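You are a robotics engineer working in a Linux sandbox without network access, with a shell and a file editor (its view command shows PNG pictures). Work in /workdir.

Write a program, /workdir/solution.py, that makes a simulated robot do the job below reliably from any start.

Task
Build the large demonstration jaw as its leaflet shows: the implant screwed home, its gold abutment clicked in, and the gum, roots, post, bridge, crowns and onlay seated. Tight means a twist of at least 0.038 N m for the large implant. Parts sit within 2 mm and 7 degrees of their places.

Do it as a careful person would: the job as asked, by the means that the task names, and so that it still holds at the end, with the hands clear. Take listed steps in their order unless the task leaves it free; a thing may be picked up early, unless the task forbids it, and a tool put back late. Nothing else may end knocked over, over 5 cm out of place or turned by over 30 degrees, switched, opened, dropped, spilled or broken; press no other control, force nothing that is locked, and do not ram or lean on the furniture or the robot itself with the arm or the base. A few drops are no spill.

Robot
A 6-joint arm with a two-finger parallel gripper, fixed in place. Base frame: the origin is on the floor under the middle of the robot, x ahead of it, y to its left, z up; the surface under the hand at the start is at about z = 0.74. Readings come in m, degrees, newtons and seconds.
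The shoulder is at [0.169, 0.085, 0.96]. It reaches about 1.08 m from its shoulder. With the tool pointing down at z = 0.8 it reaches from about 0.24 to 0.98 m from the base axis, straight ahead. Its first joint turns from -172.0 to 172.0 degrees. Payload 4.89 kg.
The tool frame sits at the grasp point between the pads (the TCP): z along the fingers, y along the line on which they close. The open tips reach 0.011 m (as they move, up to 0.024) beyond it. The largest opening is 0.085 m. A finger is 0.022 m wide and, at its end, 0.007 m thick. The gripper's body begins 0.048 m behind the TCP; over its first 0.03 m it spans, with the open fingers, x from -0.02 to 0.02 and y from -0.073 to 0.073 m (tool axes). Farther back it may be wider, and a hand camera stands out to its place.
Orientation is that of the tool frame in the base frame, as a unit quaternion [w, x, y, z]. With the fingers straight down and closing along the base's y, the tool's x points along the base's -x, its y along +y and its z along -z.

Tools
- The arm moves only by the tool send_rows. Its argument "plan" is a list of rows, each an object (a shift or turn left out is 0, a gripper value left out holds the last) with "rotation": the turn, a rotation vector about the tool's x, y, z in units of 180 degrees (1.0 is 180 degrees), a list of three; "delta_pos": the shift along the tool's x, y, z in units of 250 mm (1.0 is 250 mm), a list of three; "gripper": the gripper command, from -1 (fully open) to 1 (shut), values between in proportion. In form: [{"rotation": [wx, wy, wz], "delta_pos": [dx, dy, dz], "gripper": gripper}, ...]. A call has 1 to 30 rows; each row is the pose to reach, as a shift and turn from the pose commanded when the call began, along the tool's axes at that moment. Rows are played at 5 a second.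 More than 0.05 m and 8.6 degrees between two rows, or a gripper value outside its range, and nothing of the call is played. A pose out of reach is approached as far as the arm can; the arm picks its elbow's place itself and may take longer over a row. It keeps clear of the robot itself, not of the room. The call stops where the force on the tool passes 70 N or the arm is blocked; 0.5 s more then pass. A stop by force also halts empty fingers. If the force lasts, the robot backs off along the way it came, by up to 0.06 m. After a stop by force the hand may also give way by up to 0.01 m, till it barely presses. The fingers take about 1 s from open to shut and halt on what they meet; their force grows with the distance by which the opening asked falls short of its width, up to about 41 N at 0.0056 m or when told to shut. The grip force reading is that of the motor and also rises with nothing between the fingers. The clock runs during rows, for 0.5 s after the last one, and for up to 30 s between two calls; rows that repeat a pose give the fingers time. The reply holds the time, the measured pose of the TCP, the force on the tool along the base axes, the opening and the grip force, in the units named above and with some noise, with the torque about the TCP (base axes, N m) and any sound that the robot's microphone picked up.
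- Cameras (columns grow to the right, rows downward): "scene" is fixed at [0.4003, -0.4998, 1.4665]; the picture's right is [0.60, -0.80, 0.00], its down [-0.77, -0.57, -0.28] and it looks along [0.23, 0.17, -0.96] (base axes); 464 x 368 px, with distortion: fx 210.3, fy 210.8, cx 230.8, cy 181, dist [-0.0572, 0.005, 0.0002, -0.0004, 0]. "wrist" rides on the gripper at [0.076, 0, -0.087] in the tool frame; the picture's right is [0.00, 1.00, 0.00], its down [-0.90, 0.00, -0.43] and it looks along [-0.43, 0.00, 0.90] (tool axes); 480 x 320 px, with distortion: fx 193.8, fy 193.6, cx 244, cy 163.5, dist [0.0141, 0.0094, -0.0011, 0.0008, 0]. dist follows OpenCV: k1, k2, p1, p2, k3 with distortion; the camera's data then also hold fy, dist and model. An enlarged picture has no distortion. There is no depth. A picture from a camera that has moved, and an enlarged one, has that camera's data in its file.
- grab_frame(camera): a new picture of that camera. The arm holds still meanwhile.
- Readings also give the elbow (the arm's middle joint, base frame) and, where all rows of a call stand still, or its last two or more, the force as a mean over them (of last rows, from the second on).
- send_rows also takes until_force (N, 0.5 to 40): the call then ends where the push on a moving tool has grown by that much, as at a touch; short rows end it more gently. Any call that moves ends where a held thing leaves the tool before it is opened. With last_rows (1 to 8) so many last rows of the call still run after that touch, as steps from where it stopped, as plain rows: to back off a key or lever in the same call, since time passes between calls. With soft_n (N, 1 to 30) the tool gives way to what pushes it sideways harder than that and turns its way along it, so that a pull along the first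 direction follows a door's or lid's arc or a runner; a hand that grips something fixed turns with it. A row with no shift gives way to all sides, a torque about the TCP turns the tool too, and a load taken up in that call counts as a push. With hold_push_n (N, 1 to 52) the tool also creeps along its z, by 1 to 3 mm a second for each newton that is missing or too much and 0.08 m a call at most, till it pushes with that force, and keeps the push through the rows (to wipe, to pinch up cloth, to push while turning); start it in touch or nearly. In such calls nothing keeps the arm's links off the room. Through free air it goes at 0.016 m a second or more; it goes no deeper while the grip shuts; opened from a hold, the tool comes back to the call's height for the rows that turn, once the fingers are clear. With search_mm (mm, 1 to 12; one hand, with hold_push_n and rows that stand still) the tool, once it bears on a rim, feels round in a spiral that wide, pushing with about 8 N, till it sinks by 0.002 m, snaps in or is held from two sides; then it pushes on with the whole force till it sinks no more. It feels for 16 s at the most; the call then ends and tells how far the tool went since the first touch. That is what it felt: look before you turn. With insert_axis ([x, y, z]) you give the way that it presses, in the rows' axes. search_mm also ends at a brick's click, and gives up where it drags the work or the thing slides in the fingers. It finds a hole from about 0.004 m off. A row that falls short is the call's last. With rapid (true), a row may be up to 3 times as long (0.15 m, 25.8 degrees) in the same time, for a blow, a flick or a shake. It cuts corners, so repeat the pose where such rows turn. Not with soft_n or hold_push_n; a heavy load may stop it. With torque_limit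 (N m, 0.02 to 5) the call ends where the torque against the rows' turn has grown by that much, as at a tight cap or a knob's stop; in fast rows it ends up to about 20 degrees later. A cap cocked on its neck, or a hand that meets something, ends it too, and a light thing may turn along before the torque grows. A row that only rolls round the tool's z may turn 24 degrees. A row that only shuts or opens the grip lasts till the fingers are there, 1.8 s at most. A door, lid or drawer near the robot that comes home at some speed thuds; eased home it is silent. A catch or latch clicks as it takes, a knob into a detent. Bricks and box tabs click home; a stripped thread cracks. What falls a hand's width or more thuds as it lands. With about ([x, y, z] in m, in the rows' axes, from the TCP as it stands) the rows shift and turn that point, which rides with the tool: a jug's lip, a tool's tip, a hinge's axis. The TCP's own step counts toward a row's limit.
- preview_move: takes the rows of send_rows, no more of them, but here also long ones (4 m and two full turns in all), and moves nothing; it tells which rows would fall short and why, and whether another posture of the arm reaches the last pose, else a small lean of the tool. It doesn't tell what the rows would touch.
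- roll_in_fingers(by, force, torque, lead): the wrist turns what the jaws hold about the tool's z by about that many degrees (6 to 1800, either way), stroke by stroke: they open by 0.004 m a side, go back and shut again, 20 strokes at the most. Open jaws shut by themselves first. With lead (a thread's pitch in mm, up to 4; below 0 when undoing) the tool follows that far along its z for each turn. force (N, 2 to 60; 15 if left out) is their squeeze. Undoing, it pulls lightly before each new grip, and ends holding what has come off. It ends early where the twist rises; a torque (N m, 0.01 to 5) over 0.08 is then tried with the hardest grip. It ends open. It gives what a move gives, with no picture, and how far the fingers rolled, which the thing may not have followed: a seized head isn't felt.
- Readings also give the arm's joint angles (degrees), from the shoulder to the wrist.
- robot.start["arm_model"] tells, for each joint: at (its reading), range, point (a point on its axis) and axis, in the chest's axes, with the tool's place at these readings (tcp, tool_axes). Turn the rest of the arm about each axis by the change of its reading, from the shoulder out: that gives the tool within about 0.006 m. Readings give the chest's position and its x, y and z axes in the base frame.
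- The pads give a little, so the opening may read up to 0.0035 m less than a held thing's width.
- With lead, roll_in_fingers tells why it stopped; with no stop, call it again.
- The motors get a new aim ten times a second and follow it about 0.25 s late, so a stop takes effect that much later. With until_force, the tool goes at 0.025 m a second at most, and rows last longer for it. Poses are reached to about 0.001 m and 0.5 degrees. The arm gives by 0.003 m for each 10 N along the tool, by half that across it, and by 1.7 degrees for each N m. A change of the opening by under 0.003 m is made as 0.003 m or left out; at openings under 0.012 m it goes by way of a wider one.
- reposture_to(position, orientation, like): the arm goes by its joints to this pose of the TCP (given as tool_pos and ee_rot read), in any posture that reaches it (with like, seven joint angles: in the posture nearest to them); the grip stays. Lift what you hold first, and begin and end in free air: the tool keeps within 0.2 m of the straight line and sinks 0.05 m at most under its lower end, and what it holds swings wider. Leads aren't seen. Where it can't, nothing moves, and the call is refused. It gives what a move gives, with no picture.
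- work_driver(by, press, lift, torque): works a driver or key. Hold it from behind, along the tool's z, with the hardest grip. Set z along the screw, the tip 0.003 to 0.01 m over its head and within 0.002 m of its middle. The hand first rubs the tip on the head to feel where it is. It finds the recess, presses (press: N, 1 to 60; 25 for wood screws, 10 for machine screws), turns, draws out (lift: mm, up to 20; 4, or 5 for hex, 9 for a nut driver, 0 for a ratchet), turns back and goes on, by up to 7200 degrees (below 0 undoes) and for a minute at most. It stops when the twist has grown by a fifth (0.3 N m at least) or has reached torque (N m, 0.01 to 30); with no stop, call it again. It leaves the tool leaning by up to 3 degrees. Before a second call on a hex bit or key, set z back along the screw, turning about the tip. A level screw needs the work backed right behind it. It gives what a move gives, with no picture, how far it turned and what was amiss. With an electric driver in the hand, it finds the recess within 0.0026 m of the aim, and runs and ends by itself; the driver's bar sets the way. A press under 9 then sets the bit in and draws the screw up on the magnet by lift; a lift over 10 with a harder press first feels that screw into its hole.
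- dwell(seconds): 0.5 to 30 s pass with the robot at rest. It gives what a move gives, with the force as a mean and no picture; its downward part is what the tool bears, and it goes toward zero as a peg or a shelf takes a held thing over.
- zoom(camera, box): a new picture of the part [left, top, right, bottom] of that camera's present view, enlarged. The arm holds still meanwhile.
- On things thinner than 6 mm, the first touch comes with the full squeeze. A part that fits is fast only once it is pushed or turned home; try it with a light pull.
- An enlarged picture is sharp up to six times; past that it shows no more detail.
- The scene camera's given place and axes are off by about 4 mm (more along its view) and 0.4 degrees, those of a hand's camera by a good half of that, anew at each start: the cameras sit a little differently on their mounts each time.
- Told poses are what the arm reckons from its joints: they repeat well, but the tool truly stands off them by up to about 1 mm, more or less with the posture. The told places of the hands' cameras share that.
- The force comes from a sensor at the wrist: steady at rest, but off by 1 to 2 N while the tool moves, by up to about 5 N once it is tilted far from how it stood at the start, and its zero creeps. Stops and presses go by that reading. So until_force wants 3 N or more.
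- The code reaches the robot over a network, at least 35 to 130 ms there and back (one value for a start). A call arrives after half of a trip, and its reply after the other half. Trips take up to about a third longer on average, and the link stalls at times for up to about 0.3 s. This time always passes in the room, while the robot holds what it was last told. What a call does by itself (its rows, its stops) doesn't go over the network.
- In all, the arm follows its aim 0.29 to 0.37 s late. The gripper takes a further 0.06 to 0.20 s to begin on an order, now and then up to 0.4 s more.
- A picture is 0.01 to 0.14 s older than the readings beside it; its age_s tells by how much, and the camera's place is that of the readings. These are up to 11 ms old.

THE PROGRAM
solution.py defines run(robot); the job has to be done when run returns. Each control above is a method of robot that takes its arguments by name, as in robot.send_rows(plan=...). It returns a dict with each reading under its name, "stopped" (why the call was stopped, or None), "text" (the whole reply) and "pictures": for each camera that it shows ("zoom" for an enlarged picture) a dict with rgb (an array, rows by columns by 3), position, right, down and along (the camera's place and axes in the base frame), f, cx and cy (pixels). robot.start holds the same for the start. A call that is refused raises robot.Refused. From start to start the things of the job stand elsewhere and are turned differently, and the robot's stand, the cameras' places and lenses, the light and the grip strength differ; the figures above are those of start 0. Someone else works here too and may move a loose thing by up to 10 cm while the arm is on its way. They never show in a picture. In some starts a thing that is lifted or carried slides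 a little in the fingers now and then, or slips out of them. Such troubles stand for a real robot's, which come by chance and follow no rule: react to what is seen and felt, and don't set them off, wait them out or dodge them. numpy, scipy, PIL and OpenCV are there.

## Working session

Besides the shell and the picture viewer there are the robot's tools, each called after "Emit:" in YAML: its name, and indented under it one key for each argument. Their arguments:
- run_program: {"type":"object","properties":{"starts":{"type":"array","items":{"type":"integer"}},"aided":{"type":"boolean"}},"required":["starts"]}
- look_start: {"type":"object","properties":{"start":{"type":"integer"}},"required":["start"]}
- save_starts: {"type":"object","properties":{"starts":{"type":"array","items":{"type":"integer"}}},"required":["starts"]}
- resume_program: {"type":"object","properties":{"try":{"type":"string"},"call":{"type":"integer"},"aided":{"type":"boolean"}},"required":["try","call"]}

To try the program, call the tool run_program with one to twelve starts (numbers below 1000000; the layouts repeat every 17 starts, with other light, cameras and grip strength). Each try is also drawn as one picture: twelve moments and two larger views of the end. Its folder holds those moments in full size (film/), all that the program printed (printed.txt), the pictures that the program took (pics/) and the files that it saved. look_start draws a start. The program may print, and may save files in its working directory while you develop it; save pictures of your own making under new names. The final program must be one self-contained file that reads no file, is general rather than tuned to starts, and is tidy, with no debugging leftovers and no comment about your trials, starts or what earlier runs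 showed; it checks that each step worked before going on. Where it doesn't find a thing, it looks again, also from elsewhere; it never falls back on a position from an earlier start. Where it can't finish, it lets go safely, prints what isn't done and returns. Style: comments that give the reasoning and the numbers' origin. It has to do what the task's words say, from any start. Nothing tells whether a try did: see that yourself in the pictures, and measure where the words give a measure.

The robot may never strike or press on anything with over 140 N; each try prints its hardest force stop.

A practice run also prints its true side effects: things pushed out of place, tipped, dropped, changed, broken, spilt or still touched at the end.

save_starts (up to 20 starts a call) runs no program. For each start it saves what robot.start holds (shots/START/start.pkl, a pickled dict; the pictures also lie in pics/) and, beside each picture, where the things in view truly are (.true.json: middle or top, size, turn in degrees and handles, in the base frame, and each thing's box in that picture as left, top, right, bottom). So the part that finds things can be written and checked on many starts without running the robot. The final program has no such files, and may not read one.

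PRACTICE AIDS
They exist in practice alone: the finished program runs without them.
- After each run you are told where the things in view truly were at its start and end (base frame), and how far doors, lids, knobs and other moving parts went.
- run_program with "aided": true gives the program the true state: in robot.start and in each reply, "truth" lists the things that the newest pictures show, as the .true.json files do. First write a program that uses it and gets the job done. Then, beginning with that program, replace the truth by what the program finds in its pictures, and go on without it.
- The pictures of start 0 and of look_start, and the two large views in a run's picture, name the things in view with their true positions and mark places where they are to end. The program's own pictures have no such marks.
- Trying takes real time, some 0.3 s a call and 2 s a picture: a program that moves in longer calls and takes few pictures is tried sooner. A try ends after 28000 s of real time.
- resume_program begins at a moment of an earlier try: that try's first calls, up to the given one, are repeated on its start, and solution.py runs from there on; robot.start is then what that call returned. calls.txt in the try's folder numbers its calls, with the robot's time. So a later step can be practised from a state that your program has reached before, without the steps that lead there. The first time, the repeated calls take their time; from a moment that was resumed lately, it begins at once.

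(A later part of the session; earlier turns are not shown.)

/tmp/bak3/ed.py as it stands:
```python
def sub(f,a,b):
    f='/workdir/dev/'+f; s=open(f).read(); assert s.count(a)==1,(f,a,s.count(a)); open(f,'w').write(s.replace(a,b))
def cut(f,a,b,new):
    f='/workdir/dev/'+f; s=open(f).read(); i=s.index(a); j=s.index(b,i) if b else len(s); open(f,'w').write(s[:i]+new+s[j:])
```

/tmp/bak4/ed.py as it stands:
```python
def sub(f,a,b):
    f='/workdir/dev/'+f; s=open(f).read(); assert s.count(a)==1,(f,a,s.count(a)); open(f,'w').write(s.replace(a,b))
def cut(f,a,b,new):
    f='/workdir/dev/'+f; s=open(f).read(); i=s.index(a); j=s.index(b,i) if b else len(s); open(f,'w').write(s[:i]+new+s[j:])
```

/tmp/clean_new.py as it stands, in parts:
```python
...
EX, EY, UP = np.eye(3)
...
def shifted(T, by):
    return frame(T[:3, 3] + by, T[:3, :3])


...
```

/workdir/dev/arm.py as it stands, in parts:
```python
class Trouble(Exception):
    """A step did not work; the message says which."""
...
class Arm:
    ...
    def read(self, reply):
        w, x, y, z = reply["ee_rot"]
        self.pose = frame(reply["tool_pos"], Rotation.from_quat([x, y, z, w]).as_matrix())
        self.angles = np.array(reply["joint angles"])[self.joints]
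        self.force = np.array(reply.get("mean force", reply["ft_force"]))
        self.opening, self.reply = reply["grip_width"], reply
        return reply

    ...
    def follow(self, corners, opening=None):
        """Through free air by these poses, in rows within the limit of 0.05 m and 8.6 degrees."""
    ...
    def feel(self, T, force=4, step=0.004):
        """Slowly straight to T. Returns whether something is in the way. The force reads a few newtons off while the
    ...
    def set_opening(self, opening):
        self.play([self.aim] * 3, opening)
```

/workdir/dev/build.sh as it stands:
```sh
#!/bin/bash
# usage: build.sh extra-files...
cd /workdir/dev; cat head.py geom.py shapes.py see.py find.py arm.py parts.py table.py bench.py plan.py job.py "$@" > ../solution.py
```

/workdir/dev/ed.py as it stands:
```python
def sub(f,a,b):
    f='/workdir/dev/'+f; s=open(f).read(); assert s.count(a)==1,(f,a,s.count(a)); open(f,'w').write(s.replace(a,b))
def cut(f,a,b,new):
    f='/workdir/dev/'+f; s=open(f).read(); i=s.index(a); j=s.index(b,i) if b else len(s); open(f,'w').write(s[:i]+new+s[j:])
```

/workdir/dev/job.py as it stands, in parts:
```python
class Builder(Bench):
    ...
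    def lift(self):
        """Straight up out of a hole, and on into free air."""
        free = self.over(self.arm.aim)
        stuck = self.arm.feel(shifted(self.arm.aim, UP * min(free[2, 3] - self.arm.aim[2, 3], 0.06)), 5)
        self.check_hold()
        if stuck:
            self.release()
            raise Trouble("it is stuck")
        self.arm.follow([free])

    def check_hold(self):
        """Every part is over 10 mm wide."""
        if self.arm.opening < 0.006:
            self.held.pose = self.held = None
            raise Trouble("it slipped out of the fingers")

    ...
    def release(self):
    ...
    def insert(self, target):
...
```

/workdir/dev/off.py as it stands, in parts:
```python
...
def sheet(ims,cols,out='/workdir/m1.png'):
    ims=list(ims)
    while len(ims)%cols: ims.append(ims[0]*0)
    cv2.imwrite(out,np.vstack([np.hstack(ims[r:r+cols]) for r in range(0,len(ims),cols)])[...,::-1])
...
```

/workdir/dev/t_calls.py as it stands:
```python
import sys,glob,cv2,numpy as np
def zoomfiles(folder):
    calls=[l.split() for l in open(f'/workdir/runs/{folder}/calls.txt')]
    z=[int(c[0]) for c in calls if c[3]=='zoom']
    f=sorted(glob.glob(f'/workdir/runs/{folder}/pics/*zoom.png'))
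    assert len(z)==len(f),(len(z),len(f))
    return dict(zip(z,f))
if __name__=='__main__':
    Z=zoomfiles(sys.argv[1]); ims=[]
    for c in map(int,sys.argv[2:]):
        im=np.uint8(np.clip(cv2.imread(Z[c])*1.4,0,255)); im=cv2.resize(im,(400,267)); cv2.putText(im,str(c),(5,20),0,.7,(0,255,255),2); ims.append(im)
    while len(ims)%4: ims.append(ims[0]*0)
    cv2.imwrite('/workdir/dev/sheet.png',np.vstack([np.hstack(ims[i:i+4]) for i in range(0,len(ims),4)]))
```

View /workdir/dev/sheet.png

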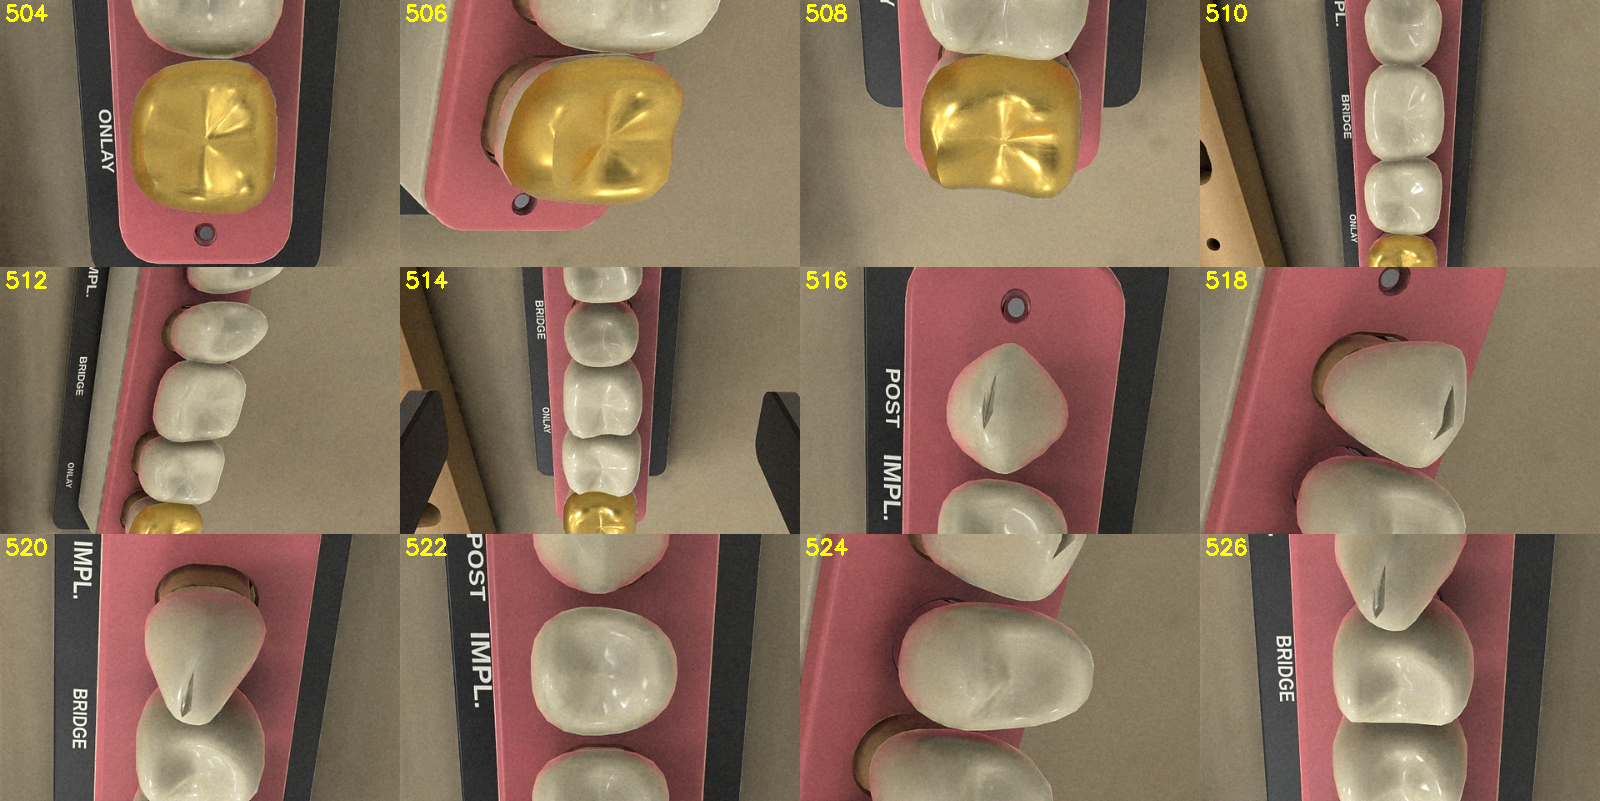

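```bash
cd /workdir; sed -n 108,126p runs/056_start131/calls.txt | tr '\n' ';'; echo; sed -n 132,147p runs/056_start132/calls.txt | tr '\n' ';'; echo; sed -n 408,423p runs/056_start126/calls.txt | tr '\n' ';'; echo
python - <<'E'
import sys; sys.path.insert(0,'dev')
from t_calls import *
ims=[]
for f,n in (('056_start131',126),('056_start132',147),('056_start126',423)):
    Z=zoomfiles(f); before=[c for c in Z if c<n][-2:]
    # first close looks after the sweep
    after=[c for c in Z if c>n+36][:2]
    for c in before+after:
        im=np.uint8(np.clip(cv2.imread(Z[c])*1.4,0,255)); im=cv2.resize(im,(400,267)); cv2.putText(im,f[-3:]+' '+str(c),(5,20),0,.7,(0,255,255),2); ims.append(im)
cv2.imwrite('/workdir/dev/sheet.png',np.vstack([np.hstack(ims[i:i+4]) for i in range(0,len(ims),4)]))
E
```

```text
108 296.8 s zoom;109 299.8 s send_rows;110 299.9 s zoom;111 302.1 s send_rows;112 302.2 s zoom;113 304.2 s send_rows;114 304.3 s zoom;115 305.8 s send_rows;116 307.9 s send_rows;117 308.0 s zoom;118 309.4 s send_rows;119 313.4 s send_rows;120 315.2 s send_rows;121 318.9 s send_rows;122 321.2 s send_rows;123 322.4 s send_rows;124 323.6 s send_rows;125 327.6 s send_rows;126 327.7 s zoom;
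132 353.7 s zoom;133 356.3 s send_rows;134 356.5 s zoom;135 358.7 s send_rows;136 358.8 s zoom;137 360.7 s send_rows;138 360.8 s zoom;139 362.2 s send_rows;140 364.3 s send_rows;141 364.4 s zoom;142 365.7 s send_rows;143 369.6 s send_rows;144 370.8 s send_rows;145 372.1 s send_rows;146 376.3 s send_rows;147 376.4 s zoom;
408 757.8 s send_rows;409 757.8 s zoom;410 760.0 s send_rows;411 760.1 s zoom;412 761.8 s send_rows;413 764.1 s send_rows;414 764.2 s zoom;415 765.6 s send_rows;416 769.7 s send_rows;417 771.6 s send_rows;418 773.8 s send_rows;419 775.1 s send_rows;420 776.3 s send_rows;421 783.9 s send_rows;422 786.6 s send_rows;423 786.7 s zoom;
```

View /workdir/dev/sheet.png

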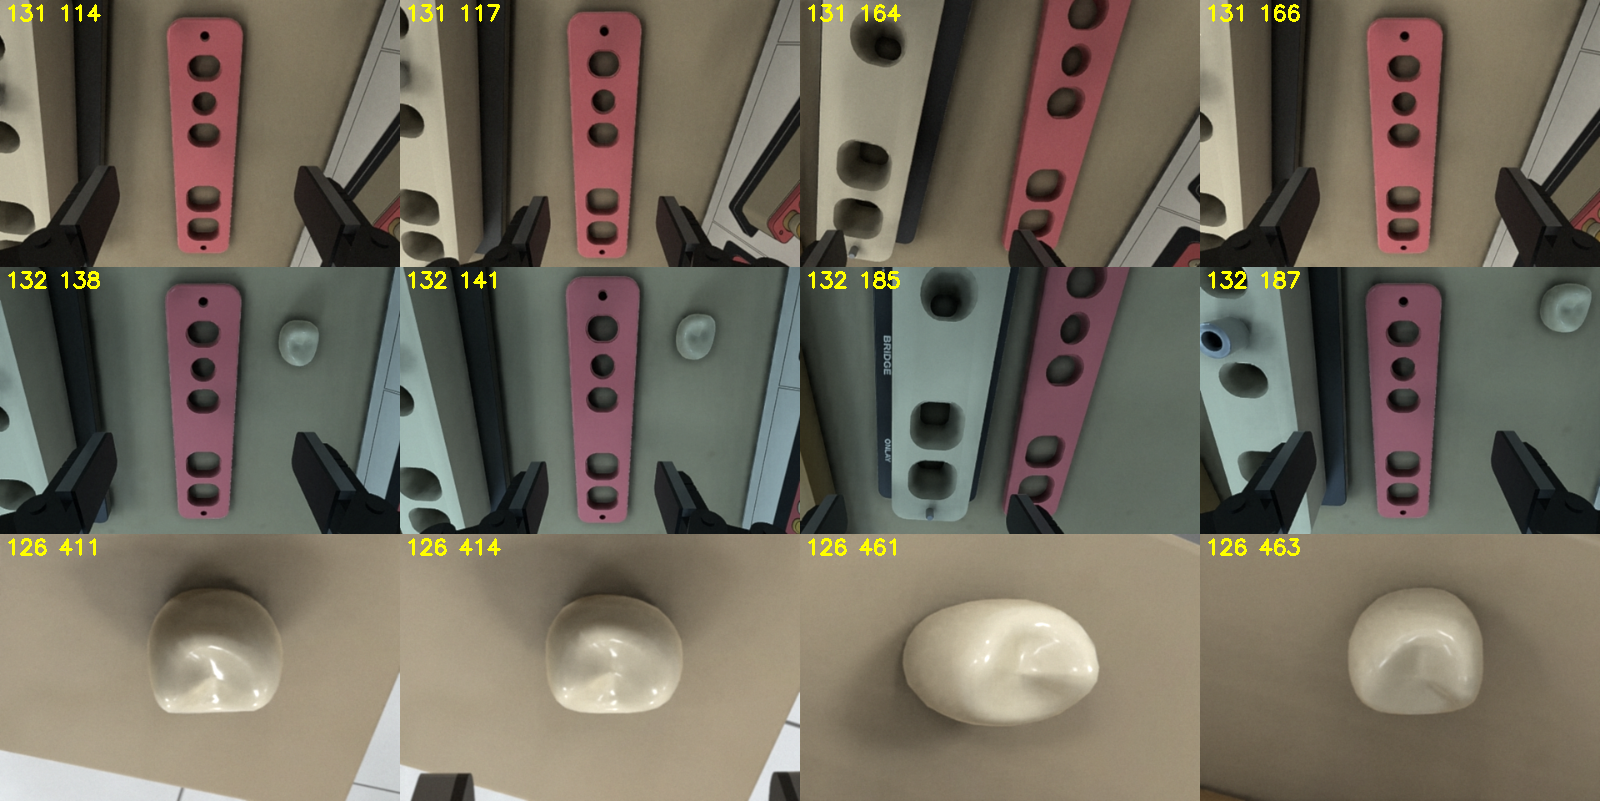

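```bash
cd /workdir; cat > solution.py <<'E'
def run(robot):
    s = robot.start
    print(s.get("stopped")); print(s["text"][:900])
    print([(t["name"], t["centre"]) for t in s.get("truth") or [] if "gum" in t["name"]])
E
```

```text
(no output)
```

Emit:
resume_program:
  try: "056_start131"
  call: 121
  aided: true

```text
start 131: the program ran to its end; ended at 319 s after 0 calls; force stops 0; side effects: none; picture: runs/057_start131/film.png
truly, at the start (base frame, m): demonstration jaw block middle [0.518, -0.554, 0.769], turned -97.0 degrees; gum strip middle [0.632, -0.57, 0.745], turned -87.0 degrees; hollow canine root middle [0.469, -0.767, 0.763], turned -174.0 degrees; premolar root middle [0.371, -0.628, 0.769], turned -168.0 degrees; molar root middle [0.357, -0.71, 0.769], turned -2.0 degrees; drilled molar middle [0.419, -0.598, 0.774], turned -90.0 degrees; molar onlay middle [0.419, -0.739, 0.779], turned -90.0 degrees; large bridge middle [0.616, -0.382, 0.753], turned -33.0 degrees; large pointed crown middle [0.346, -0.479, 0.756], turned 99.0 degrees; large implant crown middle [0.355, -0.79, 0.753], turned 21.0 degrees; large implant middle [0.664, -0.753, 0.747], turned 35.0 degrees; implant abutment middle [0.42, -0.646, 0.779], turned -90.0 degrees
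truly, at the end (base frame, m): demonstration jaw block middle [0.518, -0.554, 0.769], turned -97.0 degrees; gum strip middle [0.636, -0.573, 0.745], turned -85.0 degrees; hollow canine root middle [0.469, -0.767, 0.763], turned -174.0 degrees; premolar root middle [0.371, -0.628, 0.769], turned -168.0 degrees; molar root middle [0.357, -0.71, 0.769], turned -2.0 degrees; drilled molar middle [0.419, -0.598, 0.774], turned -90.0 degrees; molar onlay middle [0.419, -0.739, 0.779], turned -90.0 degrees; large bridge middle [0.616, -0.382, 0.753], turned -33.0 degrees; large pointed crown middle [0.346, -0.479, 0.756], turned 99.0 degrees; large implant crown middle [0.355, -0.79, 0.753], turned 21.0 degrees; large implant middle [0.524, -0.509, 0.786], turned 86.0 degrees; implant abutment middle [0.42, -0.646, 0.779], turned -90.0 degrees; demonstration jaw leaflet middle [0.824, -0.553, 0.873], turned -92.0 degrees; root rack middle [0.42, -0.575, 0.758], turned -90.0 degrees; address label middle [0.622, -0.245, 0.815], turned -90.0 degrees; label feeder middle [0.656, -0.245, 0.777], turned -90.0 degrees
truly, parts that move: blue mailer right outer wall turns from 90 (shut) to 0 (open) degrees: -0 at the start, -0 to -0 on the way, -0 at the end; blue mailer right wall top turns from 90 (shut) to 0 (open) degrees: 0 at the start, 0 to 0 on the way, 0 at the end; blue mailer right front ear turns from 90 (shut) to 0 (open) degrees: -0 at the start, -0 to -0 on the way, -0 at the end; blue mailer right inner wall turns from 90 (shut) to 0 (open) degrees: 0 at the start, 0 to 0 on the way, 0 at the end; blue mailer right back ear turns from 90 (shut) to 0 (open) degrees: 0 at the start, 0 to 0 on the way, 0 at the end
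stopped in row 17: the held thing left the tool; the commanded pose is now the measured one
time_s: 318.9
tool_pos: [0.633, -0.5708, 0.8244]
ee_rot: [-0.003, 0.688, 0.725, -0.004]
ft_force: [-1.0, 0.4, -0.1]
moment: [-0.06, -0.14, 0.01]
grip_width: 0.0281
finger_force: 0.7
joint angles: [-54.3, 52.6, 0.0, 60.0, 112.3, 90.5, 32.7]
elbow: [0.2631, -0.27, 1.218]
joints allow a turn about the tool's z of: [140.0, -200.0]
chest position: [-0.0001, 0.0001, 0.9599]
chest axes: [[1.0, 0.0, 0.0], [0.0, 1.0, 0.0], [0.0, 0.0, 1.0]]
stopped in row 17: the held thing left the tool; the commanded pose is now the measured one
[('gum strip', [0.636, -0.573, 0.745])]
```

```bash
cd /workdir; cp dev/good_056.py.txt solution.py; cat dev/head.py dev/geom.py | head -120; sed -n 268,380p dev/bench.py
```

```text
"""Builds the large demonstration jaw as its leaflet shows."""
from collections import defaultdict
from copy import copy
from functools import cached_property, lru_cache
from itertools import chain, islice, product
from typing import NamedTuple

import cv2
import numpy as np
from scipy.spatial import ConvexHull, cKDTree
from scipy.spatial.distance import cdist
from scipy.spatial.transform import Rotation

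MM = 0.001
EX, EY, UP = np.eye(3)


def rot(axis, degrees):
    axis = np.asarray(axis, float)
    return Rotation.from_rotvec(axis / np.linalg.norm(axis) * np.radians(degrees)).as_matrix()


def frame(p=(0, 0, 0), R=None):
    """A pose as a 4 x 4 matrix."""
    T = np.eye(4)
    T[:3, 3] = p
    if R is not None:
        T[:3, :3] = R
    return T


def place(T, points):
    return np.asarray(points) @ T[:3, :3].T + T[:3, 3]


inv = np.linalg.inv


def turn_of(T):
    """The rotation vector of a pose or a rotation."""
    return Rotation.from_matrix(T[:3, :3]).as_rotvec()


def angle_of(T):
    return np.degrees(np.linalg.norm(turn_of(T)))


def angle_between(a, b):
    return np.degrees(np.arctan2(np.linalg.norm(np.cross(a, b)), a @ b))


def tilt_of(T):
    return angle_between(T[:3, 2], UP)


def yaw_of(T):
    return np.degrees(np.arctan2(T[1, 0], T[0, 0]))


def wrap(degrees):
    return (degrees + 180) % 360 - 180


def unit(v):
    return v / max(np.linalg.norm(v), 1e-12)


def ring(z, a, b, r=None, x=0.0):
    """A level ring of 28 points (mm): half sizes a and b, corner radius r; an ellipse without r."""
    if r is None:
        t = (np.arange(28) + 0.5) * np.pi / 14
        return np.c_[x + a * np.cos(t), b * np.sin(t), np.full(28, z)]
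    quarter = np.repeat(np.arange(4), 7)
    t = (quarter + np.tile(np.linspace(0, 1, 7), 4)) * np.pi / 2
    sx, sy = np.array([1, -1, -1, 1])[quarter], np.array([1, 1, -1, -1])[quarter]
    return np.c_[x + sx * (a - r) + r * np.cos(t), sy * (b - r) + r * np.sin(t), np.full(28, z)]


def tooth_ring(z, a, b, power, x=0.0, y=0.0, taper=0.0, slope=0.0, saddle=0.0, cusps=0.0):
    """A ring of a crown (mm): a superellipse that narrows along y and whose height waves."""
    t = np.arange(28) * np.pi / 14
    c, s = np.cos(t), np.sin(t)
    r = (np.abs(c) ** power + np.abs(s) ** power) ** (-1 / power)
    return np.c_[x + a * r * c * (1 + taper * r * s), y + b * r * s,
                 z + slope * s + saddle * np.cos(2 * t) + cusps * np.cos(4 * t)]


class Shape:
    """A mesh of lofted solids, with the rims of holes drawn on their upper and lower faces. A smooth solid has a
    crease only round its foot."""
    samples = 150  # of its outline

    def __init__(self, solids, rims=(), smooth=(), under=()):
        points, faces, creases, n = [], [], set(), 28
        k, k1 = np.arange(n), (np.arange(n) + 1) % n
        for number, rings in enumerate(solids):
            rings = np.array(rings)
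            base = sum(len(p) for p in points)
            ends = base + rings.size // 3
            points += [rings.reshape(-1, 3), rings[[0, -1]].mean(1)]
            for level in range(len(rings) - 1):
                lo, hi = base + level * n, base + level * n + n
                faces += [np.c_[lo + k, lo + k1, hi + k1], np.c_[lo + k, hi + k1, hi + k]]
            faces += [np.c_[base + k1, base + k, np.full(n, ends)],
                      np.c_[ends - n + k, ends - n + k1, np.full(n, ends + 1)]]
            creases |= {tuple(sorted((base + level * n + i, base + level * n + j)))
                        for level in range(1 if number in smooth else len(rings)) for i, j in zip(k, k1)}
        self.faces = np.vstack(faces)
        self.points = np.vstack([*points, *under, *rims]) * MM
        corner = self.points[self.faces]
        normals = np.cross(corner[:, 1] - corner[:, 0], corner[:, 2] - corner[:, 0])
        self.areas = np.linalg.norm(normals, axis=1) / 2
        self.normals = np.vstack([normals / (2 * self.areas[:, None] + 1e-18), -UP, UP])  # the last two for rims
        sides = {}
        for f, face in enumerate(self.faces):
            for i in range(3):
                sides.setdefault(tuple(sorted((face[i], face[i - 1]))), []).append(f)
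        # An edge is a crease where its two faces meet at over 35 degrees.
        rows = [(*e, *f, e in creases and self.normals[f[0]] @ self.normals[f[1]] < 0.82) for e, f in sides.items()]
        for number, side in enumerate([-2] * len(under) + [-1] * len(rims)):
        """First the likely places, then, for what is still missing, every way of lying at ever more places."""
        def look(spots, rests, height=0.0, least=0.45):
            for spot, part in product(spots, self.missing()):
                found.extend(self.search(part, rests(part), spot + UP * height, facing(views, spot + UP * 0.015)))
            self.assign(found, least)

        homes = [(part, pose) for part, pose in known if part in self.missing()]
        homes += [(part, hole) for part in self.missing() for hole in self.holes(part)]
        homes += [(part, shifted(self.seat_of(part), UP * rise)) for part in self.missing() if part.brought
                  for rise in {0, part.catch}]
        found = []
        for part, pose in homes:
            near = facing(views, pose[:3, 3])
            pose = fit(part.shape, pose, near, self.screens(), (2, 2, 1.5, 2, 2, 3))
            if self.likely(part, pose, near):
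                found.append((support(part.shape, pose, near, self.screens(), 0.6), pose, part))
        self.assign(found, 0.4)
        views = [without(view, self.bodies()) for view in views]
        # All stand upright as a rule, but the implant, which can't stand on its tip.
        look(self.table.spots(self.bodies()), lambda part: [part.rests[part is self.parts[0]]])
        look(self.table.spots(self.bodies()), lambda part: part.rests[1:] + part.leanings)
        for bar in (self.gum, self.rack, self.block):
            if bar.pose is not None:
                along = np.arange(bar.shape.low[0] + 0.01, bar.shape.high[0], 0.035)
                spots = place(bar.pose, list(product(along, (-0.018, 0.018), [0])))
                look(spots, lambda part: part.rests, bar.shape.points[-1, 2])
                look(spots, lambda part: part.leanings * (bar is self.gum))
        self.assign(found, 0.3)
        self.assign(found, 0.2)  # a poor match costs no more than a close look

    def assign(self, found, least):
        """Give the parts the best of these (support, pose, part) that don't overlap. The surest goes first: the one
        that matches far better there than anywhere else, and is large, since a small part can match a piece of a
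        large one."""
        while True:
            taken = [place(part.pose, part.shape.cloud) for part in self.parts
                     if part.pose is not None and part is not self.gum and not part.seated]
            choices = []
            for part in self.missing():
                barred = taken + [point for point, score in part.not_at if score < part.least]
                free = [(score, pose) for score, pose, whose in found if whose is part and score > 0 and all(
                    np.linalg.norm(points - place(pose, part.shape.middle), axis=-1).min() > 0.01 for points in barred)]
                score, pose = max(free, key=first, default=(0, None))
                if score >= least:
                    elsewhere = max([0.3] + [other for other, T in free
                                             if np.linalg.norm(place(T - pose, part.shape.middle)) > 0.015])
                    choices.append(((2 * score - elsewhere) * part.shape.radius ** 0.5, pose, part))
            if not choices:
                return
            _, pose, part = max(choices, key=first)
            part.pose, part.guessed = pose, True

    # Looking closely

    def close_views(self, part, offsets=((0.076, 0), (0.04, 0.09), (-0.03, 0))):
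        """Pictures from straight above, from its side and from its end."""
        end = part.pose[:3, 0] if abs(part.pose[2, 2]) > 0.7 else part.pose[:3, 2]
        heading = np.degrees(np.arctan2(end[1], end[0]))
        choices = [rot(UP, heading + turn) @ DOWN for turn in (0, 180)]
        R, views = min(choices, key=lambda R: angle_of(R.T @ self.arm.aim[:3, :3])), []
        for x, y in offsets:
            if any(self.stand(part.middle, np.array([x, y, 0.06]), Q) for Q in (R, rot(UP, 180) @ R)):
                views.append(self.eye.take_of(*part.body, 0.012))
        return views

    def levels(self, part):
        """What the part may lie on: the level that it was thought at, the table, and any face of over 2 square cm
        within 30 mm. Levels that differ by under 4 mm count as one."""
        around = np.zeros_like(self.table.top)
        around[self.table.cells(part.middle)] = True
        heights = self.table.drawn(self.bodies(part))[self.table.distances(around) < 0.03]
        faces, cells = np.unique(heights.round(3), return_counts=True)
        levels = [max(place(part.pose, part.shape.points)[:, 2].min(), self.table.level)]
        for level in self.table.level + np.r_[0, faces[cells > 50]]:
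            levels += [level] * all(abs(level - other) > 0.004 for other in levels)
        return levels

    def inspect(self, part):
        """Measure a part's pose from near by. Those that aren't quite the same both ways round are tried both ways.
        One that lies, or matches poorly, is searched for every way up within 20 mm: it may have rolled or toppled."""
        views, others = self.close_views(part), self.screens(part)

        def measured(pose, handicap=0.0):
            poses = [pose] + [pose @ twist(np.r_[0, 0, 0, 0, 0, np.pi], part.shape.middle)] * (part.twins == 1)
            spreads = {RESTING: handicap, FREE: handicap + 0.05}
            fits = [refit(part.shape, T, views, others, spreads, reaches=(4,) + REACHES) for T in poses]
            return [(score, T) for score, T in fits if self.likely(part, T, views)]

        found = [(0, part.pose)] + measured(part.pose)
        ways = [part.shape.grounded(part.pose[:3, :3])]
        for number, level in enumerate(self.levels(part)):
            score, pose = max(found, key=first)
            if score < 0.58 or (pose[2, 2] < 0.95 and number == 0):
                for rests in [ways] if part is self.gum else [ways + part.rests + part.leanings, part.tumbles]:
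                    fits = self.search(part, rests, np.r_[part.middle[:2], level], views, FREE, 8)
                    found += measured(max(fits, key=first)[1], 0.02) if fits else []
        score, pose = max(found, key=first)
        if score < part.least:
            part.lose(score)
            raise Trouble(f"the {part.name} is not where it was thought to be")
        part.pose, part.guessed = part.like(pose, part.pose), part.guessed and score < 0.58

    def sight(self, part):
        """Where the part is, as seen from where the hand is; it is an error if it has left its place."""
        shape, views, others = self.looks(part), [self.eye.take_of(*part.body)], self.screens(part)
        if len(outline(shape, part.pose, views[0], others)[0]) < 40:
            return part.pose
        score, pose = refit(shape, part.pose, views, others, {(1, 1, 0.01, 0.01, 0.01, 2): 0})
        # Even in shade and from low down a quarter of the outline matches; a tenth at most if the part has gone.
        if score < 0.17:
            raise Trouble(f"the {part.name} has moved")
        return pose
```

```bash
cd /workdir/dev; cat > /tmp/e.py <<'E'
exec(open('/workdir/dev/ed.py').read())
sub('job.py',"""        stuck = self.arm.feel(shifted(self.arm.aim, UP * min(free[2, 3] - self.arm.aim[2, 3], 0.06)), 5)
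        self.check_hold()
        if stuck:
            self.release()
            raise Trouble("it is stuck")
        self.arm.follow([free])
""","""        out = shifted(self.arm.aim, UP * min(free[2, 3] - self.arm.aim[2, 3], 0.06))
        stopped = self.arm.feel(out, 5)
        if stopped:
            self.arm.set_opening(0)  # a slip stops the arm too, before the fingers have had time to shut
        self.check_hold()
        if stopped and out[2, 3] - self.arm.pose[2, 3] > 0.004:
            self.release()
            raise Trouble("it is stuck")
        self.arm.follow([free])
""")
E
python /tmp/e.py; ./build.sh; cd ..; awk 'length>120' solution.py; python -c "import solution"; diff solution.py dev/good_056.py.txt
```

```text
1761,1764c1761
<         out = shifted(self.arm.aim, UP * min(free[2, 3] - self.arm.aim[2, 3], 0.06))
<         stopped = self.arm.feel(out, 5)
<         if stopped:
<             self.arm.set_opening(0)  # a slip stops the arm too, before the fingers have had time to shut
---
>         stuck = self.arm.feel(shifted(self.arm.aim, UP * min(free[2, 3] - self.arm.aim[2, 3], 0.06)), 5)
1766c1763
<         if stopped and out[2, 3] - self.arm.pose[2, 3] > 0.004:
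---
>         if stuck:
```

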